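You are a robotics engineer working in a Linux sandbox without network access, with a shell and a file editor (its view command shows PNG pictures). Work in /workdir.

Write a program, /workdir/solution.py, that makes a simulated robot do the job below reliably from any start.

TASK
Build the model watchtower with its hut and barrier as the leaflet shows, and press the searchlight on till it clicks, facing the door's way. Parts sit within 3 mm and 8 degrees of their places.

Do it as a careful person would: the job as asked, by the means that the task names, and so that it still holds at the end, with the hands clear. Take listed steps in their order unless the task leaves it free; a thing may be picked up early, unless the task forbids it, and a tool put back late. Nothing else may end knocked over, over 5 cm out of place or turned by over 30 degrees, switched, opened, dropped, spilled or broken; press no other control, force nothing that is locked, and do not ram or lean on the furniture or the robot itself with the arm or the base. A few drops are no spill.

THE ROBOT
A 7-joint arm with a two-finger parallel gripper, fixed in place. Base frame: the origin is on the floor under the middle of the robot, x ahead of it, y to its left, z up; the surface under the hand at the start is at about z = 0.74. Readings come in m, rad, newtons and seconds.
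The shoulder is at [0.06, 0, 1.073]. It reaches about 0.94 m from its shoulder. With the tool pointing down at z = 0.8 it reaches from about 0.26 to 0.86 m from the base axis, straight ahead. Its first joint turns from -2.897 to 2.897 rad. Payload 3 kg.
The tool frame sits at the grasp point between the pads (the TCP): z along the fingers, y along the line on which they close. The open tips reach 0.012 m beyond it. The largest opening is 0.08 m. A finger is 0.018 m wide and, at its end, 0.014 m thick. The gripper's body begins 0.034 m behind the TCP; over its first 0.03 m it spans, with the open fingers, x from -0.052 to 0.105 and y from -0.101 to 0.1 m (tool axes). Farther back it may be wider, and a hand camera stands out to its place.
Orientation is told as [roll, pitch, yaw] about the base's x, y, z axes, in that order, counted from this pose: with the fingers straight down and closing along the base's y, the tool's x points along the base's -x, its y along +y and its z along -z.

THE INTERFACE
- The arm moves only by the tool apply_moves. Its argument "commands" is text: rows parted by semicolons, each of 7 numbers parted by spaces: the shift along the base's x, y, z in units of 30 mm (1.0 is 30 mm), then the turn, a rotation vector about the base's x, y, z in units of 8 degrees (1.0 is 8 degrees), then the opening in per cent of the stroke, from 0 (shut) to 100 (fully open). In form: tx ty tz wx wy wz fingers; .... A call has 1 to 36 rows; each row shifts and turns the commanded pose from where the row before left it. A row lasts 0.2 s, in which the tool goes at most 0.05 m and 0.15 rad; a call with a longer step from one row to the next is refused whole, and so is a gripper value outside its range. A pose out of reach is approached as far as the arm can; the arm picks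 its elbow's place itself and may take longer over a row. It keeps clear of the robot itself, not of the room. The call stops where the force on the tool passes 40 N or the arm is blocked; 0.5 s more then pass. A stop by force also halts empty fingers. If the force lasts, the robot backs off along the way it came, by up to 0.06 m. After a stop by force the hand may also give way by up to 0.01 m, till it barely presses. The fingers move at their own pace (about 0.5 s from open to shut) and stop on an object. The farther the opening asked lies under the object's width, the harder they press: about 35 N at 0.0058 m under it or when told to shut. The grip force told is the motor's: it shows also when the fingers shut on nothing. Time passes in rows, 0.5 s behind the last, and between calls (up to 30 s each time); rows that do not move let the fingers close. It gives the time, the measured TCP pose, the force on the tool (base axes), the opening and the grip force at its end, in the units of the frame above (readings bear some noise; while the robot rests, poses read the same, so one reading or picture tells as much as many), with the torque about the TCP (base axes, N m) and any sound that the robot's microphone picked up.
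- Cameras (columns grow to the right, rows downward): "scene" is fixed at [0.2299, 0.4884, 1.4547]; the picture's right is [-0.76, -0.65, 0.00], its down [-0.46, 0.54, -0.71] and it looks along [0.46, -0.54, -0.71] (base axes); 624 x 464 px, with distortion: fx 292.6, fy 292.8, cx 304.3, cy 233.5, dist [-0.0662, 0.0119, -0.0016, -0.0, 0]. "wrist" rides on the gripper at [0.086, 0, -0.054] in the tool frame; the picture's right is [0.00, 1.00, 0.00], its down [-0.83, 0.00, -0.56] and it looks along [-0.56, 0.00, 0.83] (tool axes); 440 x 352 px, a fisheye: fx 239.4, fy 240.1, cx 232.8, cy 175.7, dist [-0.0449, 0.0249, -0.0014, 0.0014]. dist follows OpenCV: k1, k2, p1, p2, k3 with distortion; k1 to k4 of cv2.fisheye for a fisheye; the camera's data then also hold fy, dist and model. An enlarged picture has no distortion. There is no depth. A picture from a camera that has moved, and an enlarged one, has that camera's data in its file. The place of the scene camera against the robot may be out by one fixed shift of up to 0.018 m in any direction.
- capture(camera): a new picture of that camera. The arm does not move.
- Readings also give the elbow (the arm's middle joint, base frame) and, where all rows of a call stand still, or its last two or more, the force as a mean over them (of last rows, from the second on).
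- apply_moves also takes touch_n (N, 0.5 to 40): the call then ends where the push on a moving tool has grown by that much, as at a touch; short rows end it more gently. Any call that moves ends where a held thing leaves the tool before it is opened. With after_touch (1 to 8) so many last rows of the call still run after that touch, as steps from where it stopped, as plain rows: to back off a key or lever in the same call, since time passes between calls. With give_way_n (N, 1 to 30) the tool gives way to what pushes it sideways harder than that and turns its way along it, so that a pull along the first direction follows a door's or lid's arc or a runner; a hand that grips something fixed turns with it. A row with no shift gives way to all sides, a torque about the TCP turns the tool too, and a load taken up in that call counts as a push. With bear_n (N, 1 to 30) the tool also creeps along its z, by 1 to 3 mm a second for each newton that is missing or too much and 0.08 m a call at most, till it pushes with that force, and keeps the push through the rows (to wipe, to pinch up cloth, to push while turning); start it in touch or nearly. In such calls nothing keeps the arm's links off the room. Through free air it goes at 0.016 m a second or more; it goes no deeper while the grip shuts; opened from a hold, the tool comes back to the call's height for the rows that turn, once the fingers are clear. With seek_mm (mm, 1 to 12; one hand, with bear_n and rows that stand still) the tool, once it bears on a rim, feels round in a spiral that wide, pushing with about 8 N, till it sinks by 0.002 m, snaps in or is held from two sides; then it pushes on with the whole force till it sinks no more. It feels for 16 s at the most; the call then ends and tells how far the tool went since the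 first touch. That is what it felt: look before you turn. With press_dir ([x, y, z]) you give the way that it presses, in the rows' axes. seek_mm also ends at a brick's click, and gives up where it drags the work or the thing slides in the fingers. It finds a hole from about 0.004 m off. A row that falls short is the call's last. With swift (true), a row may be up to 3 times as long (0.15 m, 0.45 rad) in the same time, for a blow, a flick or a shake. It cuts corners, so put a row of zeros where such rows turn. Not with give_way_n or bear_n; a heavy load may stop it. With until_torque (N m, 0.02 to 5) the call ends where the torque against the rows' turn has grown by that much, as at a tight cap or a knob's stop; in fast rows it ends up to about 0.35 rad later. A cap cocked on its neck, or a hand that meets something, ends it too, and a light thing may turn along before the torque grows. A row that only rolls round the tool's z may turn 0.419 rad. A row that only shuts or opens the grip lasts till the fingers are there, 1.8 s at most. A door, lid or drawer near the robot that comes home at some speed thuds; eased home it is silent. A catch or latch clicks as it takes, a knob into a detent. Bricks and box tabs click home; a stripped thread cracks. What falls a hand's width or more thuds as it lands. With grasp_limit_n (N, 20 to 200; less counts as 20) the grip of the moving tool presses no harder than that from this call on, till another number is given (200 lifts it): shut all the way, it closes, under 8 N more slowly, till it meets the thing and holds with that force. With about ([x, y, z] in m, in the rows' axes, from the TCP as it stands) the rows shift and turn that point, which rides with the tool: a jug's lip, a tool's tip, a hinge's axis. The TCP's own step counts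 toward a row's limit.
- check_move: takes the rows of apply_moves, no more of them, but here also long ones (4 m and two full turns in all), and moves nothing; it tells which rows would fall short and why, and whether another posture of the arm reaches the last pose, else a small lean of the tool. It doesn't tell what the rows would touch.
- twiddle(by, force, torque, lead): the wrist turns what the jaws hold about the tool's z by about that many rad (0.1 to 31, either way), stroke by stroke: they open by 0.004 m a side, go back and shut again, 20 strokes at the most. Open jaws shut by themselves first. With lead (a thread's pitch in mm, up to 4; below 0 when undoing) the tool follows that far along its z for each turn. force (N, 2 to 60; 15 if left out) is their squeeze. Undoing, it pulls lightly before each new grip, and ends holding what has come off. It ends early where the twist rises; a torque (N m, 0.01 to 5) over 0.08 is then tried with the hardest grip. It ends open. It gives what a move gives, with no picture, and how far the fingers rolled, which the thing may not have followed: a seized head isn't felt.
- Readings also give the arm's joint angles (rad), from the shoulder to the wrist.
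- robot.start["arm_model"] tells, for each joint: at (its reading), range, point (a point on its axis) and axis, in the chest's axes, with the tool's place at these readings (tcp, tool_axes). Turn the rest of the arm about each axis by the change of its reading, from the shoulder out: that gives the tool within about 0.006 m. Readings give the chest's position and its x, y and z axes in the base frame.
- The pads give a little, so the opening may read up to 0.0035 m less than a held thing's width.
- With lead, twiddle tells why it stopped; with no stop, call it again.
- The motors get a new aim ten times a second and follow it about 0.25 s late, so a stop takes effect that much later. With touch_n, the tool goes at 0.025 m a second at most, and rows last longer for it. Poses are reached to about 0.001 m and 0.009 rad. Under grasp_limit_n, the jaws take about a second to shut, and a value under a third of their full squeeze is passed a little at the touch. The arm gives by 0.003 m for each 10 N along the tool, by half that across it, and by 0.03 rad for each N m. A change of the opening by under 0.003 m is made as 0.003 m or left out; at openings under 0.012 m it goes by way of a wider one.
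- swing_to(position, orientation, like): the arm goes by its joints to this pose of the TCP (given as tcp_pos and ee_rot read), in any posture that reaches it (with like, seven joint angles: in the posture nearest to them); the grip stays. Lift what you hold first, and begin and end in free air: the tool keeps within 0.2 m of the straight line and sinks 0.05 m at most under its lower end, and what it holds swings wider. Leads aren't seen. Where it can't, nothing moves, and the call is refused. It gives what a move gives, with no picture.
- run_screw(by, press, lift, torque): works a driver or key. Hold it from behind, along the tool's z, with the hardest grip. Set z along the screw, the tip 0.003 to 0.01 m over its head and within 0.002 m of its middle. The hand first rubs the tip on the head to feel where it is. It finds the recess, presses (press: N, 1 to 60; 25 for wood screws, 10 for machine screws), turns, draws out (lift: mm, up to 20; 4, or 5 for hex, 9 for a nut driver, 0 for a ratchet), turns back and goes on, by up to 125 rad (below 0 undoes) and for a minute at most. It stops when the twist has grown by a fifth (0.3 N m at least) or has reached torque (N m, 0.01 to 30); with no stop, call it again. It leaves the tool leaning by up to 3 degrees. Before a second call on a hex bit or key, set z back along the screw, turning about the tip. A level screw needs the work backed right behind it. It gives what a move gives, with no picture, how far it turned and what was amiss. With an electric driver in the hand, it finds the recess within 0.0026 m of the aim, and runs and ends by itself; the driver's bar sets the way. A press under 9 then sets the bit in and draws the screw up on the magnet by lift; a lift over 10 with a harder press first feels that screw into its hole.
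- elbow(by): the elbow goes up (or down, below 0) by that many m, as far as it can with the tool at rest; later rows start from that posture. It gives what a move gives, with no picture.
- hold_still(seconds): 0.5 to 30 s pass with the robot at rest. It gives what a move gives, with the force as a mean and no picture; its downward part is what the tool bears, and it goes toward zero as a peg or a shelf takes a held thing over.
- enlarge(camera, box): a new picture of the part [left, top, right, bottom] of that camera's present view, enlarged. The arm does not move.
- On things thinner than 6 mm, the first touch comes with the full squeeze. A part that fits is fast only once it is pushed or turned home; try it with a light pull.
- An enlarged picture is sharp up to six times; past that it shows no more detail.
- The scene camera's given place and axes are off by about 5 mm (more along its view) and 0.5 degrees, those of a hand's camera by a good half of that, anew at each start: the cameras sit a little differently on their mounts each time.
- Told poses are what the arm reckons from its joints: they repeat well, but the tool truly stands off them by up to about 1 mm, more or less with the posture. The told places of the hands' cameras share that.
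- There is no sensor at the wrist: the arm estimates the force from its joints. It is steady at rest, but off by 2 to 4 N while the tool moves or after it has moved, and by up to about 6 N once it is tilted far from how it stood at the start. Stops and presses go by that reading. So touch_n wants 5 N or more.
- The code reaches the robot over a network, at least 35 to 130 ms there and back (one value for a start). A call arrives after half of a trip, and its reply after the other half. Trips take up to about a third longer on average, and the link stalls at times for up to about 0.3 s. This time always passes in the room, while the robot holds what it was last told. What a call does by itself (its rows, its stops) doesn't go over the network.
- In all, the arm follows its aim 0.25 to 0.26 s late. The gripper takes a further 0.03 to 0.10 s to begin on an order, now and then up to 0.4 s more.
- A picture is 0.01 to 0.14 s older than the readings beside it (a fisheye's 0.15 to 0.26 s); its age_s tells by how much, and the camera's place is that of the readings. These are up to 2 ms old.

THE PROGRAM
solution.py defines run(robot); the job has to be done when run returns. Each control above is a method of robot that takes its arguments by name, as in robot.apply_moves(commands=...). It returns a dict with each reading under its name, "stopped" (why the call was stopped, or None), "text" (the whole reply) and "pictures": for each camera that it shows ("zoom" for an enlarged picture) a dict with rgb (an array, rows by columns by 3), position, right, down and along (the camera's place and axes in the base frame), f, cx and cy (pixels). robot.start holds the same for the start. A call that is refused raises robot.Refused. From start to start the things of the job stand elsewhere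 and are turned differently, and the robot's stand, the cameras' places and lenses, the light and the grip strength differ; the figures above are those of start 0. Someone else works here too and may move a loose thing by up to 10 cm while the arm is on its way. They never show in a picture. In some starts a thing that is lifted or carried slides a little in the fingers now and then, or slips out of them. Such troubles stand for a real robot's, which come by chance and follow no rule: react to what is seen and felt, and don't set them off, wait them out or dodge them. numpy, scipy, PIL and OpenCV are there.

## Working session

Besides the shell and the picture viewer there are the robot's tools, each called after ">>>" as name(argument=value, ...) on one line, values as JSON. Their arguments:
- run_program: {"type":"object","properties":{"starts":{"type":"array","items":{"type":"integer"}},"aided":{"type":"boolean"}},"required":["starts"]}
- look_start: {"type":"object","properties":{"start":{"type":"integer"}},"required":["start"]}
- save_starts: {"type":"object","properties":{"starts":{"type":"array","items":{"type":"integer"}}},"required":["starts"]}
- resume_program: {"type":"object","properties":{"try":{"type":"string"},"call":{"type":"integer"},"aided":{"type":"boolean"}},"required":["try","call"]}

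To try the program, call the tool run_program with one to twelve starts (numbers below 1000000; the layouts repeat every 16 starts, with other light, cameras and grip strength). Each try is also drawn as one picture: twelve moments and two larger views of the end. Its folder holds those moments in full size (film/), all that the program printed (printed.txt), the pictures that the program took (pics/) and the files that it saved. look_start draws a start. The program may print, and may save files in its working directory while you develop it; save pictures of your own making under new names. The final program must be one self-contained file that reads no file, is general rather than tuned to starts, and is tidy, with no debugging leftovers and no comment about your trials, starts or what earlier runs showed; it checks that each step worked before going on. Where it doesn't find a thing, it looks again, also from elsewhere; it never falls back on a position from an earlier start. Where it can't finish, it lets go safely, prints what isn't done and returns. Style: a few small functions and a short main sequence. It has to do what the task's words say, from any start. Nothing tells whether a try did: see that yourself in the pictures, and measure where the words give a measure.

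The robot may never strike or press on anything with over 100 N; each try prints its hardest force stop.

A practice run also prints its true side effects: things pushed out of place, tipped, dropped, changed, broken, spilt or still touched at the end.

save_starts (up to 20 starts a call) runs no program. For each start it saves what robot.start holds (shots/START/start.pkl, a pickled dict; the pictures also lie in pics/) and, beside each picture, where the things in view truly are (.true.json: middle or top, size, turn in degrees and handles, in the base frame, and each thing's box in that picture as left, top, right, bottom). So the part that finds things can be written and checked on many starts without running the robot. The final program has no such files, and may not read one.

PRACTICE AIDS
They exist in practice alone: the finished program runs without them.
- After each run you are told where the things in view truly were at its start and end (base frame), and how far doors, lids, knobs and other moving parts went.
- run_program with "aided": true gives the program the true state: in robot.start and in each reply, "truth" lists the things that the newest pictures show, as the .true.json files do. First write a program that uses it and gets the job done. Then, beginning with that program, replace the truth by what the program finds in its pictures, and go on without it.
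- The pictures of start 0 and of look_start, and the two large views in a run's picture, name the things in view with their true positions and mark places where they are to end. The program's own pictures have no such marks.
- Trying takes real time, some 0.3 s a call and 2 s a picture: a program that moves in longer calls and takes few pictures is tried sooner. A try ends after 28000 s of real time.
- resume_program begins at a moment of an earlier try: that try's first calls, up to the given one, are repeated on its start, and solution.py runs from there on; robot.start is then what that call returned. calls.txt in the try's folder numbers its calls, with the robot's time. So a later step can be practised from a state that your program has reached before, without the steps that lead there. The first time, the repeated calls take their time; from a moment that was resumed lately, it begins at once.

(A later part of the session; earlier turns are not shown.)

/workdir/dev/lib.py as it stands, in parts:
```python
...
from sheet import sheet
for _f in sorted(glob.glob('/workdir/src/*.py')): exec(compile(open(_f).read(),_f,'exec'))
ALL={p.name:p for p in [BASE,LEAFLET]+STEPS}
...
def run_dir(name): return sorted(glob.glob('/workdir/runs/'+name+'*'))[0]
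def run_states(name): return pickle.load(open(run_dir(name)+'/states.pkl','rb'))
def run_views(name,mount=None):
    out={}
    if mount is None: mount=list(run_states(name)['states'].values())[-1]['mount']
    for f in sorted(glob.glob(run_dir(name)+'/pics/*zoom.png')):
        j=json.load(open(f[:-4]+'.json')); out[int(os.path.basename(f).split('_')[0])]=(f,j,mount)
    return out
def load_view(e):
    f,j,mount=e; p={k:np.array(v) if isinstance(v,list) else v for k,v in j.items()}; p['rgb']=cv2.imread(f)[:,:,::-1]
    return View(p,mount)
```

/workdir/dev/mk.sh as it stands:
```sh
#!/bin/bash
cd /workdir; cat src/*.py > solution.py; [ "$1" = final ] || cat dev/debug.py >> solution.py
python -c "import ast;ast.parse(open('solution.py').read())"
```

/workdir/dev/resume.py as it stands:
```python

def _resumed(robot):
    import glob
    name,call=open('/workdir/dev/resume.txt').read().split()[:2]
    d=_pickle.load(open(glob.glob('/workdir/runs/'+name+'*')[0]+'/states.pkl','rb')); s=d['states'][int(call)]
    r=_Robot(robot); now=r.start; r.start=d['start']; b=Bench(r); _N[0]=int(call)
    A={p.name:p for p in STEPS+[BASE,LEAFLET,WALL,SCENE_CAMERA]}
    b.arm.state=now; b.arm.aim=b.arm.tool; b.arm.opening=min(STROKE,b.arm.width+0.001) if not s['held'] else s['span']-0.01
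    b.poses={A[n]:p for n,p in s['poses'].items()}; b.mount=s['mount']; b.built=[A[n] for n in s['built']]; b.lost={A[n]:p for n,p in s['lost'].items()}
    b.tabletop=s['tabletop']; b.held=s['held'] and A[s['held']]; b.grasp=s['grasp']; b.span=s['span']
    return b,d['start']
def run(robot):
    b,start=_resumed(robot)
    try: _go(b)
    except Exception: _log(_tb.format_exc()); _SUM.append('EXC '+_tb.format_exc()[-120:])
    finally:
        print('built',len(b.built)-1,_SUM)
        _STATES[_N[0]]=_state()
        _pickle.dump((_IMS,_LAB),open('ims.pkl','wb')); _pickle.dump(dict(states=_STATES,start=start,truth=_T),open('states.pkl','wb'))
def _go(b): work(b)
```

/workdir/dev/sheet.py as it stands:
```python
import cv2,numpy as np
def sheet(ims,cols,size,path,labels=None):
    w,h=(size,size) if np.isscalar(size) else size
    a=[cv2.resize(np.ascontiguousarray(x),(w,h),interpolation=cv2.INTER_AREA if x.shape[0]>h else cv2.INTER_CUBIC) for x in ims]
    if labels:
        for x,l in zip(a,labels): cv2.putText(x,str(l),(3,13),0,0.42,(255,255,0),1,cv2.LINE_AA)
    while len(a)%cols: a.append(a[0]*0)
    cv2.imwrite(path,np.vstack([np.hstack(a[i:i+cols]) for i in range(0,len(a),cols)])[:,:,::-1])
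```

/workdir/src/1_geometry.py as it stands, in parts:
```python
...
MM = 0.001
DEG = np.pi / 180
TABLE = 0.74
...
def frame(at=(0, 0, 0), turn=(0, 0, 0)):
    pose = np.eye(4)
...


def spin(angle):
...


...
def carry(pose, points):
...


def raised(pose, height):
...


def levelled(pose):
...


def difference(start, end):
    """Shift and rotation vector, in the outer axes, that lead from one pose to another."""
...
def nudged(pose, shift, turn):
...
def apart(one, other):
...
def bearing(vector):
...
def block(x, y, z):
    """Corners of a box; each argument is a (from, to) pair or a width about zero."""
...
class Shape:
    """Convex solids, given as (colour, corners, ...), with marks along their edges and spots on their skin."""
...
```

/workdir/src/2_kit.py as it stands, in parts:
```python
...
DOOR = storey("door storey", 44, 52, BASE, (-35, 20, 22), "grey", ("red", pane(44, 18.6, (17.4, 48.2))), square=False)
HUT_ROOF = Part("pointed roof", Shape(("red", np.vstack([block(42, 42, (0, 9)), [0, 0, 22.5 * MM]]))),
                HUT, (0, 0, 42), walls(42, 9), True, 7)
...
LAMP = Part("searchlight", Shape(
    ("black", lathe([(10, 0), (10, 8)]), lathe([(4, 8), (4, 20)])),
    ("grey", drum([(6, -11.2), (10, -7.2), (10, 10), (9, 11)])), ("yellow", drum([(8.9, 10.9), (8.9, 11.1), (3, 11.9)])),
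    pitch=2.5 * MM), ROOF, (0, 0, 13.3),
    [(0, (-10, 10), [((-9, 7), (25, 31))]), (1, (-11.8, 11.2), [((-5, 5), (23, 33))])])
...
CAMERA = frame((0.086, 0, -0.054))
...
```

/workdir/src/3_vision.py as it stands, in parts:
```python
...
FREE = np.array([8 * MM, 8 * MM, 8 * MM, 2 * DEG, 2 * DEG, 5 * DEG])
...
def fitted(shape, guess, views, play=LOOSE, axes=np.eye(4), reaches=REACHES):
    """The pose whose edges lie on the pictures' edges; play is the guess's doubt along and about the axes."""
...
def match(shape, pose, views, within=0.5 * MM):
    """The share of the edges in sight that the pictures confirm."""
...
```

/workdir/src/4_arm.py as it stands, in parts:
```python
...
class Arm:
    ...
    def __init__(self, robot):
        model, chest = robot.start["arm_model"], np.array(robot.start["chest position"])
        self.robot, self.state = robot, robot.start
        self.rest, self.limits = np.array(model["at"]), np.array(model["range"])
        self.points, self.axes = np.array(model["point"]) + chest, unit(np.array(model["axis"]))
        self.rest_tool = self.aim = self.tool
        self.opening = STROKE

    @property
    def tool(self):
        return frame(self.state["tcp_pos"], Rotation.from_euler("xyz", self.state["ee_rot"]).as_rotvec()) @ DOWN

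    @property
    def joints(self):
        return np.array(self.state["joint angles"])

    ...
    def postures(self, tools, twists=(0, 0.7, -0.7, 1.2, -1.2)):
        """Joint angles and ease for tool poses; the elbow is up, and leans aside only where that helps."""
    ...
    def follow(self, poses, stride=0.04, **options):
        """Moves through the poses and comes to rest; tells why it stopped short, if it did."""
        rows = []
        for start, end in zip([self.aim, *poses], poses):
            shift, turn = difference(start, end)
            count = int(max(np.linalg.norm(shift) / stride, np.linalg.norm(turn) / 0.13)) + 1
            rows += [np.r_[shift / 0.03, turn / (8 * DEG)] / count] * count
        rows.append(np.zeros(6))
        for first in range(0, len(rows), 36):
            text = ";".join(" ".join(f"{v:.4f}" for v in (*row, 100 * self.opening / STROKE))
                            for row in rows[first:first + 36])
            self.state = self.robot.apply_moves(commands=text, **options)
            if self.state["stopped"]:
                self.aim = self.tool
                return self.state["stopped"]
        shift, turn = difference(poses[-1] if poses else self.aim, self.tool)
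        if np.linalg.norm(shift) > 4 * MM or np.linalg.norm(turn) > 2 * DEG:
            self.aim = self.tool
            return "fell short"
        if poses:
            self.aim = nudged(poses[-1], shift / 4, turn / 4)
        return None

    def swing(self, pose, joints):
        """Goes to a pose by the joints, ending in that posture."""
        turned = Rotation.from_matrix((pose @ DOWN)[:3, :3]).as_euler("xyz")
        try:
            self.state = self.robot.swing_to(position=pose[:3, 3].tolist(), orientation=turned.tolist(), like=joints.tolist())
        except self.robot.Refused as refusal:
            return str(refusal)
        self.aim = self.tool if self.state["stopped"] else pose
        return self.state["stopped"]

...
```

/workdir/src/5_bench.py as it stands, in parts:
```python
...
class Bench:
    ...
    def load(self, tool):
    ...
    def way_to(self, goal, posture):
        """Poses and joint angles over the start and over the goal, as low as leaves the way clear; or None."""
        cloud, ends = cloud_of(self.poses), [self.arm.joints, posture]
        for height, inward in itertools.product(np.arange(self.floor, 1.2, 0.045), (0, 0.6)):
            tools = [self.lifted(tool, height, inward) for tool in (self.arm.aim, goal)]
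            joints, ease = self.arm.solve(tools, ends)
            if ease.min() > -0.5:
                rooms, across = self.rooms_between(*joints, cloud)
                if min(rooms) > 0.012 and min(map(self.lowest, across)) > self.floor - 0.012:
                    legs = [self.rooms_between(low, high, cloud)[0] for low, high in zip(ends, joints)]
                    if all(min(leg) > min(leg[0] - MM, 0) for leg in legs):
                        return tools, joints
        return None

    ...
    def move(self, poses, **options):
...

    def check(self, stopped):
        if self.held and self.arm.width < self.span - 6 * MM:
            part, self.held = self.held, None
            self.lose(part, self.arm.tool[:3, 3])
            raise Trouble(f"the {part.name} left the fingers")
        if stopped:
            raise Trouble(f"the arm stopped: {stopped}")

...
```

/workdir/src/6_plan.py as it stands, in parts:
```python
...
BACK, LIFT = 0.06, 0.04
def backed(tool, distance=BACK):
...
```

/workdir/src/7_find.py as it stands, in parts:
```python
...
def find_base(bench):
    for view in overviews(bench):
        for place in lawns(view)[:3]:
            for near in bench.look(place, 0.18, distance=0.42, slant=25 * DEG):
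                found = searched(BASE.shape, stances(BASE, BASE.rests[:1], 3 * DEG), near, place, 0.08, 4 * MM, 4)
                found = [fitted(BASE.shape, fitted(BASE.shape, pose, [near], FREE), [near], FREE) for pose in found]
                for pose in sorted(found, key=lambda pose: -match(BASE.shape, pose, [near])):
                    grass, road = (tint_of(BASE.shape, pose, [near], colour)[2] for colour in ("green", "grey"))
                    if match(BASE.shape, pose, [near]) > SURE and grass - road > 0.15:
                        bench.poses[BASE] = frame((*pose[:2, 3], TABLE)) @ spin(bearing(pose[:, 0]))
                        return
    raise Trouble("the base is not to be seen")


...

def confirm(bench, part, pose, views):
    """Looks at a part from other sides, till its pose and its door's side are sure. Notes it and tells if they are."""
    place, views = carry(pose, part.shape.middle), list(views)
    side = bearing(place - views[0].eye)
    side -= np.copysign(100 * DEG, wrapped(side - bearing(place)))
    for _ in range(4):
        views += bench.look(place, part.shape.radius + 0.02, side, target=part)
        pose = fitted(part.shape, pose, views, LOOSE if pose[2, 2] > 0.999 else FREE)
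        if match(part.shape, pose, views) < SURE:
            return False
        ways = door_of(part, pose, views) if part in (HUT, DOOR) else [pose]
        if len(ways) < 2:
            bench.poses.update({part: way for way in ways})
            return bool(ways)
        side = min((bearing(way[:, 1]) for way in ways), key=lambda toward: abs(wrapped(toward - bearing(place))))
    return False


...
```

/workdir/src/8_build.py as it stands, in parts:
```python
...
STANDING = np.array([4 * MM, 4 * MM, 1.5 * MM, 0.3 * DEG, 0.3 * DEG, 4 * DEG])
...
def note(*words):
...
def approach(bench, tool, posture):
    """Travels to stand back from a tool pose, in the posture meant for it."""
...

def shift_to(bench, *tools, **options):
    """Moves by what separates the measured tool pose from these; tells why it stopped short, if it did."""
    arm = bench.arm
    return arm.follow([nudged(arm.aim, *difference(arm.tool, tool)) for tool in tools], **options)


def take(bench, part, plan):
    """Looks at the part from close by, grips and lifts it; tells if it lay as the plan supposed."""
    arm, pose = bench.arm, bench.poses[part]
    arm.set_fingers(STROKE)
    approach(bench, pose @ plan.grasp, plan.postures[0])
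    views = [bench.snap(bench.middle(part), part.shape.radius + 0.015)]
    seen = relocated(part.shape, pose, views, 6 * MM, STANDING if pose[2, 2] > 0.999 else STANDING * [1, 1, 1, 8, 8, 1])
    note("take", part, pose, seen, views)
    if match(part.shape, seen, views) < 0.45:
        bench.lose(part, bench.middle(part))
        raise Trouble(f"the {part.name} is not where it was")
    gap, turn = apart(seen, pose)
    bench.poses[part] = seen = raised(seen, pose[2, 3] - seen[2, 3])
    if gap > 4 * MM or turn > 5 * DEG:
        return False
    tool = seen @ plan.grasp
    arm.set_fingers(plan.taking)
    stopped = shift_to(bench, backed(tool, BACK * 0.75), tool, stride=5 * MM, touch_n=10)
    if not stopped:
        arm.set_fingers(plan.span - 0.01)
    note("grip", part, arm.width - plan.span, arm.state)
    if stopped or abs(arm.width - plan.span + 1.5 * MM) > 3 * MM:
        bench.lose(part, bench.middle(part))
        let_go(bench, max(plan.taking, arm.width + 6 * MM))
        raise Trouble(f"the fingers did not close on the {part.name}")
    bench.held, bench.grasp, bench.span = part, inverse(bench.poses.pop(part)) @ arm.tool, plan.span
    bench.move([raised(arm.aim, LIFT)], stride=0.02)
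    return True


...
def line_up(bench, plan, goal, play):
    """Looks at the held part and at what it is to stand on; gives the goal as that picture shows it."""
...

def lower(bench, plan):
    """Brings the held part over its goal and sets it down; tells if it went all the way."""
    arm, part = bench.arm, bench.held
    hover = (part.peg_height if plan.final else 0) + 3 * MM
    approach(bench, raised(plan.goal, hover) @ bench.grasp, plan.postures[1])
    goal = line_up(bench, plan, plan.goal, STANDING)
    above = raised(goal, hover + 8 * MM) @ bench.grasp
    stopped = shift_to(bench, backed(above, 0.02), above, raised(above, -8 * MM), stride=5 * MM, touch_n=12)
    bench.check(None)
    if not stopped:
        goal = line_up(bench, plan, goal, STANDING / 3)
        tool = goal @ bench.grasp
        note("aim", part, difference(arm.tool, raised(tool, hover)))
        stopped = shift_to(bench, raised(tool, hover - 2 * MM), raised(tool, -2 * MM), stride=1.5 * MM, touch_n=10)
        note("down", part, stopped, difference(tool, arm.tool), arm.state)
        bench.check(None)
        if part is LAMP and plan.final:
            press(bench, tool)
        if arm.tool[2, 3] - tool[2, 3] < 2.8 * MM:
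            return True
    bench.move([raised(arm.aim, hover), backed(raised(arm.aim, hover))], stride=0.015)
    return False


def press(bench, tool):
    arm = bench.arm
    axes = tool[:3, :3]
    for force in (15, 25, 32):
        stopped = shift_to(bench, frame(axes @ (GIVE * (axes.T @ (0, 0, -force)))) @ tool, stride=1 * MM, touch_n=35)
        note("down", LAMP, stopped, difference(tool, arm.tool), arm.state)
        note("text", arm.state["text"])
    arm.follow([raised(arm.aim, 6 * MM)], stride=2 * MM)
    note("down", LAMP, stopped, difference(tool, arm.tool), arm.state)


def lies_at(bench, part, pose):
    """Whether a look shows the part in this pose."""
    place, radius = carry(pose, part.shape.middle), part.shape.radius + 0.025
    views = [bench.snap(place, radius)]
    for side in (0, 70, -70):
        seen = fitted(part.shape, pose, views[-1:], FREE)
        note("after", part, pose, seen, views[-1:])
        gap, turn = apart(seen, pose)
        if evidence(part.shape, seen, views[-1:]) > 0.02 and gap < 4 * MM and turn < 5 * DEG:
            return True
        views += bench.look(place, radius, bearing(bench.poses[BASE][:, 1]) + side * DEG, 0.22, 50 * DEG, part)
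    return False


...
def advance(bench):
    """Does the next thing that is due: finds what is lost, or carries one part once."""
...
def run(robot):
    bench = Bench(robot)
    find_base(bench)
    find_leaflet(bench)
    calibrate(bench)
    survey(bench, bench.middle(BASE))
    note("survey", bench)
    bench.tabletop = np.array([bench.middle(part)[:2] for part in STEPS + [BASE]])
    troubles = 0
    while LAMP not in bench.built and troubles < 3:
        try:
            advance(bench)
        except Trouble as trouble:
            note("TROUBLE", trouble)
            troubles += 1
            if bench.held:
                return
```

View /workdir/tmp_ims.png

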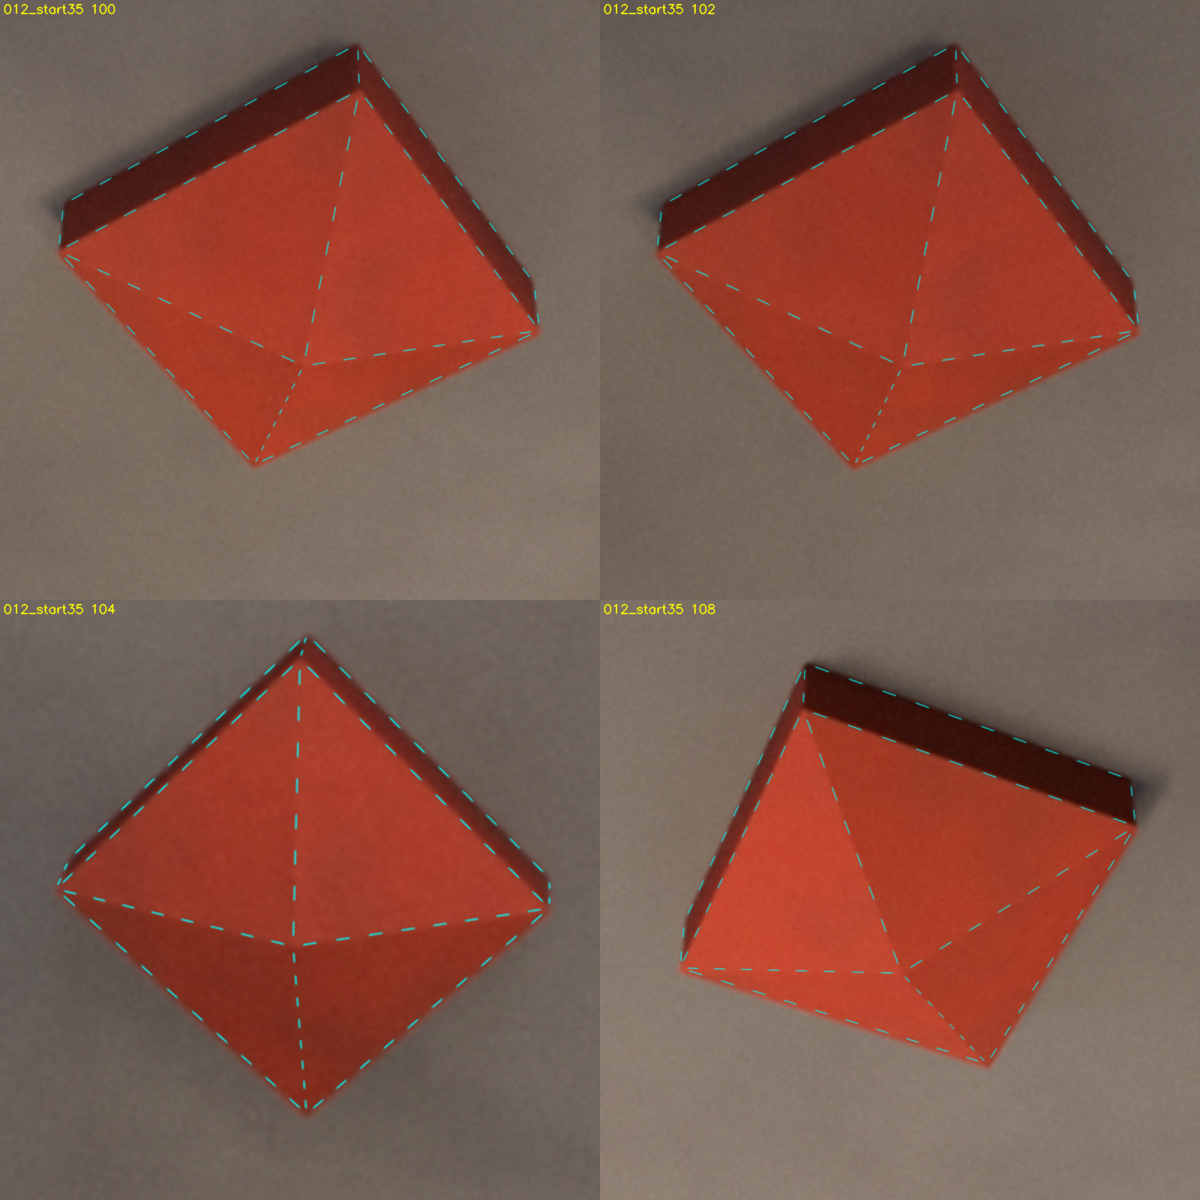

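```bash
cd /workdir && cat > dev/r2.py <<'E'
from lib import *
# apparent width of the pointed roof: two-view triangulation with free height, for several model sizes
data=[]
for name in ('012_start35','012_start21'):
    S=run_states(name)['states']; s=S[min(S)]; pose=s['poses']['pointed roof']; V=[]
    for n,e in run_views(name).items():
        if n>min(S)+60: break
        j=e[1]; m=carry(pose,HUT_ROOF.shape.middle); l=np.array([j[k] for k in('right','down','along')])@(m-j['position'])
        if l[2]>0 and j['f']/l[2]>2500 and np.abs(l[:2]/l[2]*j['f']+[j['cx']-220,j['cy']-200]).max()<130:
            v=load_view(e)
            if match(HUT_ROOF.shape,fitted(HUT_ROOF.shape,pose,[v],FREE),[v])>.7: V.append(v); print(name,n,'%.2f'%l[2])
    data.append((pose,V))
for w,h,top in [(42,9,22.5),(42.3,9,22.7),(42.6,9,23),(42.6,9.3,23),(42.9,9.3,23),(42.6,9.6,23.3)]:
    sh=Shape(("red", np.vstack([block(w,w,(0,h)),[0,0,top*MM]])))
    print(w,h,top,[ [round((fitted(sh,p,[v],FREE*[3,3,3,.1,.1,1])[2,3]-TABLE)/MM,1) for v in V]+['all',round((fitted(sh,p,V,FREE)[2,3]-TABLE)/MM,1),round(match(sh,fitted(sh,p,V,FREE),V,.2*MM),2)] for p,V in data])
E
python dev/r2.py 2>&1 | sed 's/np.float64//g'
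```

```text
012_start35 100 0.28
012_start35 102 0.28
012_start35 104 0.28
012_start35 108 0.28
012_start21 66 0.28
42 9 22.5 [[(3.0), (3.3), (3.4), (3.7), 'all', (1.2), (0.58)], [(3.0), 'all', (2.5), (0.74)]]
42.3 9 22.7 [[(1.5), (1.9), (1.6), (2.2), 'all', (1.3), (0.56)], [(1.4), 'all', (1.1), (0.72)]]
42.6 9 23 [[(0.1), (0.4), (-0.3), (0.7), 'all', (1.5), (0.56)], [(-0.1), 'all', (-0.4), (0.68)]]
42.6 9.3 23 [[(-0.5), (-0.2), (-0.7), (0.2), 'all', (1.3), (0.57)], [(-0.4), 'all', (-0.7), (0.78)]]
42.9 9.3 23 [[(-2.0), (-1.7), (-2.5), (-1.3), 'all', (1.2), (0.56)], [(-1.9), 'all', (-2.0), (0.78)]]
42.6 9.6 23.3 [[(-1.3), (-0.9), (-1.3), (-0.4), 'all', (1.0), (0.56)], [(-1.0), 'all', (-1.3), (0.79)]]
```

```bash
cd /workdir && python - <<'E'
def sub(p,a,b,n=1):
    p='/workdir/src/'+p; s=open(p).read(); assert a in s,(p,a); open(p,'w').write(s.replace(a,b))
sub('2_kit.py','block(42, 42, (0, 9)), [0, 0, 22.5 * MM]','block(42.6, 42.6, (0, 9.3)), [0, 0, 23.1 * MM]')
sub('4_arm.py','self.rest_tool = self.aim = self.tool','self.rest_tool = self.tool')
sub('4_arm.py','zip([self.aim, *poses], poses)','zip([self.tool, *poses], poses)')
sub('4_arm.py','''                self.aim = self.tool
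                return self.state["stopped"]
        shift, turn = difference(poses[-1] if poses else self.aim, self.tool)
        if np.linalg.norm(shift) > 4 * MM or np.linalg.norm(turn) > 2 * DEG:
            self.aim = self.tool
            return "fell short"
        if poses:
            self.aim = nudged(poses[-1], shift / 4, turn / 4)
        return None
''','''                return self.state["stopped"]
        gap, turn = apart(poses[-1], self.tool) if poses else (0, 0)
        return "it fell short" if gap > 8 * MM or turn > 3 * DEG else None
''')
sub('4_arm.py','''        self.aim = self.tool if self.state["stopped"] else pose
''','')
sub('5_bench.py','self.arm.aim','self.arm.tool')
sub('8_build.py','''def shift_to(bench, *tools, **options):
    """Moves by what separates the measured tool pose from these; tells why it stopped short, if it did."""
    arm = bench.arm
    return arm.follow([nudged(arm.aim, *difference(arm.tool, tool)) for tool in tools], **options)


''','')
sub('8_build.py','shift_to(bench, backed(tool, BACK * 0.75), tool, stride=5 * MM, touch_n=10)','arm.follow([backed(tool, BACK * 0.75), tool], stride=5 * MM, touch_n=10)')
s=open('/workdir/src/8_build.py').read()
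a=s.index('def lower('); b=s.index('def lies_at(')
s=s[:a]+'''def lower(bench, plan):
    """Brings the held part over its goal and sets it down, feeling for the peg; tells if it went all the way."""
    arm, part = bench.arm, bench.held
    hover = (part.peg_height if plan.final else 0) + 3 * MM
    approach(bench, raised(plan.goal, hover) @ bench.grasp, plan.postures[1])
    goal = line_up(bench, plan, plan.goal, STANDING)
    above = raised(goal, hover + 8 * MM) @ bench.grasp
    stopped = arm.follow([backed(above, 0.02), above, raised(above, -8 * MM)], stride=5 * MM, touch_n=12)
    bench.check()
    for step in [] if stopped else FEELERS:
        goal = line_up(bench, plan, goal, STANDING / 3)
        sight = spin(bearing(goal[:3, 3] - carry(arm.tool, CAMERA[:3, 3])))
        tool = frame(carry(sight, (*step, 0))) @ goal @ bench.grasp
        note("aim", part, difference(arm.tool, raised(tool, hover)))
        stopped = arm.follow([raised(tool, hover - MM), raised(tool, -5 * MM)], stride=1.5 * MM, touch_n=10)
        note("down", part, stopped, difference(tool, arm.tool), arm.state)
        bench.check()
        if part is LAMP and plan.final:
            press(bench, tool)
            return True
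        height = arm.tool[2, 3] - tool[2, 3]
        if height < 2.8 * MM:
            return True
        bench.move([raised(arm.tool, max(hover - height, 2 * MM))])
        if height > hover - MM:
            break
    bench.move([raised(arm.tool, 5 * MM), backed(raised(arm.tool, 5 * MM))], stride=0.015)
    return False


def press(bench, tool):
    arm = bench.arm
    axes = tool[:3, :3]
    for force in (15, 22, 30):
        stopped = arm.follow([raised(arm.tool, -0.012)], stride=1 * MM, touch_n=force)
        note("down", LAMP, stopped, difference(tool, arm.tool), arm.state)
        note("text", arm.state["text"][:300].replace("\\n", "|"))


'''+s[b:]
s=s.replace('arm.aim','arm.tool').replace('''GIVE = ''','''FEELERS = np.array([(0, 0), (1.5, 0), (-1.5, 0), (0, 1.5), (0, -1.5), (3, 0), (-3, 0)]) * MM
GIVE = ''')
a=s.index('    troubles = 0')
s=s[:a]+'''    work(bench)
'''
s=s.replace('''def run(robot):''','''def work(bench):
    troubles = 0
    while LAMP not in bench.built and troubles < 3:
        try:
            advance(bench)
        except Trouble as trouble:
            note("TROUBLE", trouble)
            troubles += 1
            if bench.held:
                return


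def run(robot):''')
open('/workdir/src/8_build.py','w').write(s)
sub('5_bench.py','def check(self, stopped):','def check(self, stopped=None):')
sub('7_find.py','bench.poses.update({part: way for way in ways})','bench.poses.update({part: grounded(part, way) for way in ways})')
sub('7_find.py','def confirm(','''def grounded(part, pose):
    """The pose at the height of the table, if the part seems to lie on that."""
    gap = carry(pose, part.shape.corners)[:, 2].min() - TABLE
    return raised(pose, -gap) if gap < 4 * MM else pose


def confirm(''')
sub('7_find.py','frame((*pose[:2, 3], TABLE)) @ spin(bearing(pose[:, 0]))','levelled(raised(pose, TABLE - pose[2, 3]))')
E
sed -i 's/ b.arm.aim=b.arm.tool;//' dev/resume.py; grep -n "aim" src/*.py | head; dev/mk.sh
```

```text
src/8_build.py:106:        note("aim", part, difference(arm.tool, raised(tool, hover)))
```

>>> run_program(starts=[21,35,39,42], aided=true)

```text
start 21: the program ran to its end; ended at 620 s after 347 calls; force stops 1, the hardest at 42 N; side effects: none; picture: runs/014_start21/film.png
truly, at the start (base frame, m): tower base middle [0.598, 0.182, 0.755], turned -24.0 degrees; door storey middle [0.661, -0.003, 0.77], turned 12.0 degrees; slit storey middle [0.423, 0.261, 0.763], turned -128.0 degrees; window storey middle [0.618, -0.113, 0.766], turned -104.0 degrees; tower ledge middle [0.598, 0.387, 0.751], turned -57.0 degrees; lookout cabin middle [0.563, 0.498, 0.762], turned 91.0 degrees; railed roof middle [0.524, -0.099, 0.752], turned 80.0 degrees; door stair middle [0.572, 0.313, 0.749], turned -117.0 degrees; sentry hut middle [0.801, 0.426, 0.764], turned 103.0 degrees; pointed roof middle [0.57, -0.013, 0.751], turned 52.0 degrees; striped barrier middle [0.759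, 0.137, 0.752], turned -96.0 degrees; searchlight middle [0.665, 0.06, 0.75], turned -73.0 degrees
truly, at the end (base frame, m): tower base middle [0.598, 0.182, 0.755], turned -24.0 degrees; door storey middle [0.574, 0.215, 0.792], turned -24.0 degrees; slit storey middle [0.574, 0.215, 0.837], turned -114.0 degrees; window storey middle [0.574, 0.216, 0.878], turned -113.0 degrees; tower ledge middle [0.575, 0.216, 0.908], turned -113.0 degrees; lookout cabin middle [0.575, 0.216, 0.933], turned 67.0 degrees; railed roof middle [0.575, 0.216, 0.959], turned 157.0 degrees; door stair middle [0.561, 0.183, 0.771], turned -23.0 degrees; striped barrier middle [0.613, 0.13, 0.774], turned -23.0 degrees; searchlight middle [0.575, 0.217, 0.979], turned 157.0 degrees
cpu 121 built 11 []

start 35: the program ran to its end; ended at 730 s after 409 calls; force stops 0; side effects: none; picture: runs/014_start35/film.png
truly, at the start (base frame, m): tower base middle [0.652, 0.12, 0.755], turned -92.0 degrees; door storey middle [0.727, -0.03, 0.77], turned -70.0 degrees; slit storey middle [0.645, 0.487, 0.763], turned -103.0 degrees; window storey middle [0.777, 0.083, 0.766], turned 44.0 degrees; tower ledge middle [0.613, 0.269, 0.751], turned -36.0 degrees; lookout cabin middle [0.484, 0.136, 0.762], turned -71.0 degrees; railed roof middle [0.613, -0.032, 0.752], turned -26.0 degrees; door stair middle [0.798, 0.192, 0.749], turned 71.0 degrees; sentry hut middle [0.779, 0.283, 0.764], turned -66.0 degrees; pointed roof middle [0.755, -0.134, 0.751], turned -11.0 degrees; striped barrier middle [0.552, -0.186, 0.752], turned 26.0 degrees; searchlight middle [0.573, -0.109, 0.75], turned 45.0 degrees
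truly, at the end (base frame, m): tower base middle [0.653, 0.12, 0.755], turned -92.0 degrees; door storey middle [0.674, 0.154, 0.792], turned -92.0 degrees; slit storey middle [0.674, 0.154, 0.837], turned -92.0 degrees; window storey middle [0.674, 0.154, 0.878], turned 87.0 degrees; tower ledge middle [0.675, 0.155, 0.908], turned -93.0 degrees; lookout cabin middle [0.675, 0.155, 0.933], turned -93.0 degrees; railed roof middle [0.675, 0.155, 0.959], turned -3.0 degrees; door stair middle [0.639, 0.155, 0.771], turned -92.0 degrees; sentry hut middle [0.679, 0.07, 0.786], turned -92.0 degrees; pointed roof middle [0.679, 0.07, 0.815], turned -3.0 degrees; striped barrier middle [0.61, 0.086, 0.774], turned -92.0 degrees; searchlight middle [0.797, 0.181, 0.75], turned 151.0 degrees
cpu 145 built 10 ['stop:door stair', '#356 the arm stopped: it fell short', '#363 the searchlight is not where it was', '#409 the arm stopped: it found no way there; nothing moved']

start 39: the program ran to its end; ended at 529 s after 283 calls; force stops 0; side effects: none; picture: runs/014_start39/film.png
truly, at the start (base frame, m): tower base middle [0.516, 0.029, 0.755], turned -43.0 degrees; door storey middle [0.84, -0.1, 0.77], turned 132.0 degrees; slit storey middle [0.779, 0.286, 0.763], turned 112.0 degrees; window storey middle [0.731, 0.116, 0.766], turned -4.0 degrees; tower ledge middle [0.505, 0.243, 0.751], turned 135.0 degrees; lookout cabin middle [0.647, 0.196, 0.762], turned -151.0 degrees; railed roof middle [0.485, -0.147, 0.752], turned 68.0 degrees; door stair middle [0.623, 0.366, 0.749], turned -171.0 degrees; sentry hut middle [0.754, 0.191, 0.764], turned -127.0 degrees; pointed roof middle [0.716, -0.032, 0.751], turned 132.0 degrees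; striped barrier middle [0.699, -0.249, 0.752], turned -125.0 degrees; searchlight middle [0.744, 0.05, 0.75], turned -101.0 degrees
truly, at the end (base frame, m): tower base middle [0.516, 0.029, 0.755], turned -44.0 degrees; door storey middle [0.505, 0.068, 0.792], turned -44.0 degrees; slit storey middle [0.505, 0.068, 0.837], turned 46.0 degrees; window storey middle [0.731, 0.115, 0.766], turned -4.0 degrees; tower ledge middle [0.505, 0.243, 0.751], turned 135.0 degrees; lookout cabin middle [0.647, 0.196, 0.762], turned -151.0 degrees; railed roof middle [0.485, -0.147, 0.752], turned 68.0 degrees; door stair middle [0.481, 0.042, 0.771], turned -44.0 degrees; sentry hut middle [0.571, 0.016, 0.786], turned -43.0 degrees; pointed roof middle [0.571, 0.016, 0.815], turned 137.0 degrees; striped barrier middle [0.699, -0.249, 0.752], turned -125.0 degrees; searchlight middle [0.744, 0.05, 0.75], turned -101.0 degrees; leaflet middle [0.929, 0.159, 0.873], turned -91.0 degrees
cpu 116 built 5 ['#146 the sentry hut is not where it was', '#219 the slit storey left the fingers', '#283 the window storey left the fingers']

start 42: the program ran to its end; ended at 658 s after 384 calls; force stops 0; side effects: tower lamp is still touched; picture: runs/014_start42/film.png
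truly, at the start (base frame, m): tower base middle [0.594, 0.236, 0.755], turned -1.0 degrees; door storey middle [0.751, 0.059, 0.77], turned 43.0 degrees; slit storey middle [0.532, 0.418, 0.763], turned -10.0 degrees; window storey middle [0.651, 0.117, 0.766], turned -11.0 degrees; tower ledge middle [0.721, 0.441, 0.751], turned -94.0 degrees; lookout cabin middle [0.756, 0.353, 0.762], turned 80.0 degrees; railed roof middle [0.492, -0.088, 0.752], turned 145.0 degrees; door stair middle [0.504, 0.355, 0.749], turned -41.0 degrees; sentry hut middle [0.635, 0.553, 0.764], turned 173.0 degrees; pointed roof middle [0.885, -0.031, 0.751], turned -167.0 degrees; striped barrier middle [0.595, -0.044, 0.752], turned 175.0 degrees; searchlight middle [0.685, -0.082, 0.75], turned 69.0 degrees
truly, at the end (base frame, m): tower base middle [0.594, 0.236, 0.755], turned -1.0 degrees; door storey middle [0.56, 0.257, 0.792], turned -1.0 degrees; slit storey middle [0.56, 0.257, 0.837], turned -1.0 degrees; window storey middle [0.56, 0.257, 0.878], turned -1.0 degrees; tower ledge middle [0.56, 0.258, 0.908], turned -91.0 degrees; lookout cabin middle [0.56, 0.258, 0.933], turned 89.0 degrees; railed roof middle [0.56, 0.258, 0.959], turned 179.0 degrees; door stair middle [0.559, 0.222, 0.771], turned -2.0 degrees; sentry hut middle [0.643, 0.263, 0.786], turned -2.0 degrees; pointed roof middle [0.643, 0.263, 0.815], turned -92.0 degrees; searchlight middle [0.685, -0.083, 0.79], turned -99.0 degrees; leaflet middle [0.933, 0.267, 0.873], turned -89.0 degrees
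cpu 137 built 10 ['stop:door stair', '#384 there is no clear way for the arm']
```

```bash
cd /workdir; tail -22 runs/014_start21/log.txt | cut -c1-330; echo; awk '$1+0>=345 || /  #3[5-9]|  #4/' runs/014_start35/log.txt | cut -c1-200; echo; grep -B2 -A4 TROUBLE runs/014_start39/log.txt | cut -c1-220; echo; tail -5 runs/014_start42/log.txt | cut -c1-200; grep -h " down " runs/014*/log.txt | awk '{print}' | sed 's/stopped in row [0-9]*: the force on the tool */T/' | cut -c1-60 | awk -F'[][]' '{print $2}' | awk '{printf "%s ",$3}'
```

```text
329 585s take searchlight [-0.  -0.2  0.5] [-0.1  0.5  0.5] m0.84/0.22 [665.3  60.2 750.4] T[665  60 750] y-73 t90
332 591s grip -0.7 36.5 [1.1, 2.2, 2.1]
337 600s held searchlight [0.4 1.  1.2] [-0.3  0.1  0.1] m0.81/0.10
337 600s support railed roof [ 0.2 -0.6  0.9] [-0.2 -0.2 -0.2] m0.53/0.98 [574.6 215.  959.6] T[575 215 959] y157 t0
339 604s held searchlight [-0.1  0.4  0.3] [ 0.1  0.3 -0. ] m0.88/0.11
339 604s support railed roof [ 0.5 -0.1  0.1] [0.  0.  0.6] m0.77/0.51 [575.  214.9 959.7] T[575 215 959] y157 t0
339 604s aim [-0.1  0.2 -0.1] [-0.  -0.3  0.6]
  #340 apply_moves stopped in row 8: the force on the tool changed by as much as was asked; the commanded pose now lies on the ro {'stopped in row 8': "the force on the tool changed by as much as was asked; the commanded pose now lies on the row's line, as far along as the tool got"}
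340 606s down stopped in row 8: the force on the tool  [0.2 0.4 7.6] [ 0.1 -0.1 -0.3] [-1.3, 0.0, 2.3]
  #341 apply_moves stopped in row 14: the force on the tool changed by as much as was asked; the commanded pose now lies on the r {'stopped in row 14': "the force on the tool changed by as much as was asked; the commanded pose now lies on the row's line, as far along as the tool got"}
341 610s down stopped in row 14: the force on the tool [-0.2  1.3  4.1] [ 0.2 -0.8 -0.3] [-1.6, 0.4, 2.8]
341 610s text time: 609.5|tcp_pos: [0.5672, 0.2188, 0.994]|ee_rot: [-0.038, 1.066, 2.7]|contact_force: [-1.6, 0.4, 2.8]|torque: [-0.05, -0.11, -0.05]|gripper_width: 0.0223|gripper_force: 36.9|joint angles: [0.632, 0.037, -0.065, 2.402, -1.665, 0.805, -0.805]|elbow: [0.139, 0.0511, 1.3861]|joints allow a turn abou
  #342 apply_moves None {'heard': 'snap'}
342 613s down it fell short [0.6 2.3 0.5] [-0.  -1.2 -0.3] [-3.9, -2.5, 21.3]
342 613s text time: 612.9|tcp_pos: [0.568, 0.2198, 0.9904]|ee_rot: [-0.038, 1.074, 2.699]|contact_force: [-3.9, -2.5, 21.3]|torque: [-0.13, -0.06, 0.01]|gripper_width: 0.0223|gripper_force: 36.9|joint angles: [0.632, 0.051, -0.061, 2.396, -1.672, 0.813, -0.791]|elbow: [0.142, 0.0541, 1.384]|joints allow a turn ab
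  #343 apply_moves stopped in row 12: the force on the tool passed its limit at 42 N (the readings are from after the stop); the  {'stops so far': '1, the hardest at 42 N', 'stopped in row 12': 'the force on the tool passed its limit at 42 N (the readings are from after the stop); the commanded pose is now the measured one'}
343 616s down stopped in row 12: the force on the tool [ 2.4  2.7 -0.3] [-0.1 -2.1 -0.4] [-2.8, -0.8, 4.9]
343 616s text time: 615.9|tcp_pos: [0.5698, 0.2202, 0.9896]|ee_rot: [-0.051, 1.089, 2.686]|contact_force: [-2.8, -0.8, 4.9]|torque: [-0.2, -0.09, -0.05]|gripper_width: 0.0224|gripper_force: 36.7|joint angles: [0.632, 0.058, -0.058, 2.393, -1.689, 0.829, -0.768]|elbow: [0.1441, 0.0558, 1.3841]|joints allow a turn 
  #344 apply_moves None {'stops so far': '1, the hardest at 42 N'}
  #345 apply_moves None {'stops so far': '1, the hardest at 42 N'}
  #346 apply_moves None {'stops so far': '1, the hardest at 42 N'}
347 620s after searchlight [1.3 1.  1. ] [-0.1  0.7  0.3] m0.89/0.22 [576.1 216.8 980.3] T[575 217 979] y157 t0

348 622s held searchlight [-1.3 -1.1  1.8] [-1.1 -0.2  0. ] m0.86/0.17
348 622s support railed roof [ 0.3 -1.2 -1.1] [-0.3 -0.  -1. ] m0.81/0.83 [674.9 152.1 957.6] T[675 155 959] y-3 t0
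350 626s held searchlight [-0.1  0.1  0.3] [ 1.5 -0.1 -0. ] m0.86/0.13
350 626s support railed roof [-0.3  0.1  0.6] [-0. -0. -0.] m0.64/0.64 [674.6 152.2 958.2] T[675 155 959] y-3 t0
350 626s aim [0.4 0.7 0.4] [-1.9  0.1 -0.1]
  #351 apply_moves stopped in row 7: the force on the tool changed by as much as was asked; the commanded pose now lies on the ro {'stopped in row 7': "the force on the tool changed by as much as was 
351 628s down stopped in row 7: the force on the tool  [ 0.2 -0.2  8.1] [-0.3  0.2  0.1] [-2.3, 0.8, -0.7]
  #352 apply_moves stopped in row 9: the force on the tool changed by as much as was asked; the commanded pose now lies on the ro {'stopped in row 9': "the force on the tool changed by as much as was 
352 630s down stopped in row 9: the force on the tool  [ 0.6 -0.   8.1] [-0.6  0.1  0.1] [-1.1, 0.4, -0.4]
352 630s text time: 630.4|tcp_pos: [0.6767, 0.1625, 0.9958]|ee_rot: [-0.009, -0.896, -1.614]|contact_force: [-1.1, 0.4, -0.4]|torque: [-0.16, -0.19, 0.08]|gripper_width: 0.0224|gripper_force: 27.3|joi
  #353 apply_moves stopped in row 12: the force on the tool changed by as much as was asked; the commanded pose now lies on the r {'stopped in row 12': "the force on the tool changed by as much as was
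353 633s down stopped in row 12: the force on the tool [0.9 0.6 7.6] [-0.6 -0.1  0.1] [-2.7, 0.9, 2.6]
353 633s text time: 633.4|tcp_pos: [0.677, 0.1631, 0.9953]|ee_rot: [-0.003, -0.897, -1.618]|contact_force: [-2.7, 0.9, 2.6]|torque: [-0.11, -0.14, 0.1]|gripper_width: 0.0224|gripper_force: 27.8|joint 
354 637s down it fell short [ 1.4 -1.   6.3] [-0.9 -0.3  0.2] [-2.4, 0.7, 24.7]
354 637s text time: 636.8|tcp_pos: [0.6775, 0.1615, 0.994]|ee_rot: [0.004, -0.901, -1.623]|contact_force: [-2.4, 0.7, 24.7]|torque: [-0.39, 0.01, 0.16]|gripper_width: 0.0224|gripper_force: 27.9|joint 
  #355 apply_moves None {'heard': 'thud'}
356 641s TROUBLE the arm stopped: it fell short
356 641s plan searchlight FINAL grasp [ 0.  -0.3 26. ] z[ 0.  0. -1.] x[-1.  0.  0.] span23 open39/39 goal[674.7 153.2 960.3] up1.0 j3 -0.0/-0.0 cpu131
363 655s take searchlight [-6.8 -2.4 -0.3] [ 0.  -0.  -0.4] m0.31/0.21 [668.2 150.8 979. ] T[797 181 750] y151 t90
363 655s TROUBLE the searchlight is not where it was
  #409 swing_to REFUSED it found no way there; nothing moved
409 729s TROUBLE the arm stopped: it found no way there; nothing moved

143 276s plan sentry hut FINAL grasp [ 0.   0.  30.8] z[-0.2  0.  -1. ] x[ 1.  -0.  -0.2] span34 open50/50 goal[569.9  14.9 762. ] up1.0 j3 -0.0/-0.0 cpu79
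146 287s take sentry hut [ 6.2 -0.7 -0. ] [ 0.  0. -0.] m0.31/0.36 [759.3 189.1 764.5] T[725 238 764] y-123 t0
146 287s TROUBLE the sentry hut is not where it was
153 301s plan sentry hut FINAL grasp [ 0.   0.  30.8] z[-0.  -0.2 -1. ] x[-0.  -1.   0.2] span34 open50/50 goal[569.9  14.9 762. ] up1.0 j3 -0.0/-0.0 cpu86
157 308s take sentry hut [0.1 1.1 0.2] [-0.   0.  -0.1] m0.82/0.42 [706.5 263.2 764.8] T[707 264 764] y-118 t0
160 314s grip 0.1 41.3 [1.0, 0.1, 0.4]
165 320s held sentry hut [ 0.  -0.9 -0.4] [ 0.3 -0.1 -0.2] m0.78/0.41
--
218 416s grip 0.0 41.3 [-1.4, -0.3, -0.3]
  #219 apply_moves stopped in row 4: the held thing left the tool; the commanded pose is now the measured one {'stopped in row 4': 'the held thing left the tool; the commanded pose is now the measured one'}
219 417s TROUBLE the slit storey left the fingers
227 431s plan slit storey FINAL grasp [ 0.   0.  25.7] z[ 0.  0. -1.] x[-1.  0.  0.] span44 open60/60 goal[504.4  66.5 814. ] up1.0 j3 -0.0/0.0 cpu108
232 438s take slit storey [0.7 0.2 0.3] [-0.   0.  -0.2] m0.86/0.52 [779.1 282.2 763.3] T[780 284 763] y113 t0
235 444s grip 0.0 40.8 [-1.1, -0.3, -0.1]
240 451s held slit storey [ 0.9 -1.7  0.5] [-0.2  0.6  0.1] m0.86/0.43
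--
282 527s grip 0.0 40.8 [-0.4, -2.7, 0.1]
  #283 apply_moves stopped in row 4: the held thing left the tool; the commanded pose is now the measured one {'stopped in row 4': 'the held thing left the tool; the commanded pose is now the measured one'}
283 529s TROUBLE the window storey left the fingers

374 640s after railed roof [ 0.1  0.7 -0.8] [ 0.9 -0.7  0.5] m0.64/1.02 [559.1 257.7 958. ] T[560 258 959] y179 t0
374 640s plan searchlight FINAL grasp [ 9.  -0.3 27.5] z[-0.9  0.  -0.3] x[-0.3  0.   0.9] span23 open39/39 goal[559.1 257.2 960.3] up1.0 j3 0.6/-0.0 cpu133
380 651s take searchlight [-0.  -0.9  0.6] [-0.3 -0.4 -0. ] m0.87/0.24 [684.9 -83.5 750.5] T[685 -82 750] y69 t90
383 657s grip -0.4 24.1 [-0.3, -0.8, 0.7]
384 658s TROUBLE there is no clear way for the arm
0.6 0.9 1.1 0.9 0.4 1.4 6.7 6.2 7.3 7.1 6.8 0.1 -0.1 0.4 -1.1 7.6 4.1 0.5 -0.3 0. 0.7 0.5 -0.1 -0.2 -0. 0.5 0.8 1. 0.9 -0.7 8.1 8.1 7.6 6.3 1.3 0.2 1. 0.3 1. 0.2 6.7 8.4 0.6 -0.4 0. 0.4 6.7 3.2 3.1 7.3 0.5 1.1 7.2 8.6 1.9 0.8 0.5 -1.4 
```

View /workdir/runs/014_start21/film.png

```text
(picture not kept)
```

```bash
cd /workdir && python - <<'E'
import sys; sys.path.insert(0,'dev')
from lib import *
ims=[];labs=[]
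for name,calls in (('014_start21',(329,337,339,347)),('014_start35',(348,350))):
    I,L=pickle.load(open(run_dir(name)+'/ims.pkl','rb'))
    for i,l in zip(I,L):
        if int(l.split()[0]) in calls and ('searchlight' in l or name[-2:]=='35'): ims.append(cv2.imdecode(i,1)); labs.append(l)
sheet(ims,4,375,'/workdir/tmp_ims.png',labs)
E
grep -E "plan searchlight" runs/014*/log.txt | cut -c1-200; grep -E "^(2[5-9][0-9]|30[0-9]) .*(down|aim|held|support|plan|TROU)" runs/014_start21/log.txt | grep -iE "barrier|down|aim" | sed 's/stopped in row [0-9]*: the force on the tool */T /' | cut -c1-130 | head -24
```

```text
runs/014_start21/log.txt:324 573s plan searchlight FINAL grasp [ 9.  -0.3 30.5] z[-0.9  0.  -0.5] x[-0.5  0.   0.9] span23 open39/39 goal[574.5 215.5 960.3] up1.0 j3 0.0/-0.0 cpu120
runs/014_start35/log.txt:333 592s plan searchlight FINAL grasp [ 9.  -0.3 30.5] z[-0.8  0.  -0.6] x[ 0.6 -0.  -0.8] span23 open39/39 goal[674.7 153.2 960.3] up1.0 j3 -0.0/-1.1 cpu128
runs/014_start35/log.txt:356 641s plan searchlight FINAL grasp [ 0.  -0.3 26. ] z[ 0.  0. -1.] x[-1.  0.  0.] span23 open39/39 goal[674.7 153.2 960.3] up1.0 j3 -0.0/-0.0 cpu131
runs/014_start42/log.txt:374 640s plan searchlight FINAL grasp [ 9.  -0.3 27.5] z[-0.9  0.  -0.3] x[-0.3  0.   0.9] span23 open39/39 goal[559.1 257.2 960.3] up1.0 j3 0.6/-0.0 cpu133
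250 450s held striped barrier [ 0.2 -0.2  0.4] [ 0.  -0.1  0. ] m0.88/0.21
250 450s aim [-1.9 -0.  -0.1] [ 0.2 -0.1  0.1]
251 453s down T [ 0.4 -0.5  6.2] [ 0.2 -0.1  0.4] [1.7, 1.2, 1.6]
253 454s held striped barrier [-0.1  0.4 -0.1] [ 0.   0.  -0.1] m0.88/0.21
253 454s aim [ 2.8 -0.8  0.8] [-0.3  0.1 -0.2]
254 457s down T [ 0.3 -0.2  7.3] [ 0.3 -0.1  0.2] [0.1, 0.9, 1.6]
256 458s held striped barrier [ 0.  -0.1 -0.1] [ 0.  -0.   0.1] m0.88/0.21
256 458s aim [-1.8 -0.6  0.4] [-0.3  0.1 -0.3]
257 460s down T [0.  0.5 7.1] [-0.1  0.2 -0.3] [0.0, 1.3, 2.1]
259 461s held striped barrier [-0.1 -0.4 -0.2] [0.1 0.2 0.1] m0.89/0.22
259 461s aim [1.5 2.4 0.7] [-0.  -0.4  0.1]
260 464s down T [ 0.1 -0.2  6.8] [-0.  -0.2 -0.1] [-0.1, 0.8, 1.4]
262 465s held striped barrier [-0.3  0.4  0.2] [-0.1  0.1  0.1] m0.86/0.20
262 465s aim [-3.3 -0.2 -0.5] [ 0.1  0.3 -0. ]
263 468s down T [ 0.6 -0.4  0.1] [0.2 0.2 0.2] [1.0, 1.3, 2.3]
282 504s aim [-0.3  0.1  0.1] [0.2 0.1 0.5]
283 508s down T [ 0.4 -0.1 -0.1] [ 0.2  0.1 -0. ] [2.3, 2.3, 1.5]
301 533s aim [-0.1 -0.5  0.5] [-0.  -0.2  0.2]
302 536s down T [0.6 0.5 0.4] [-0.   0.   0.3] [0.3, 0.6, 2.2]
```

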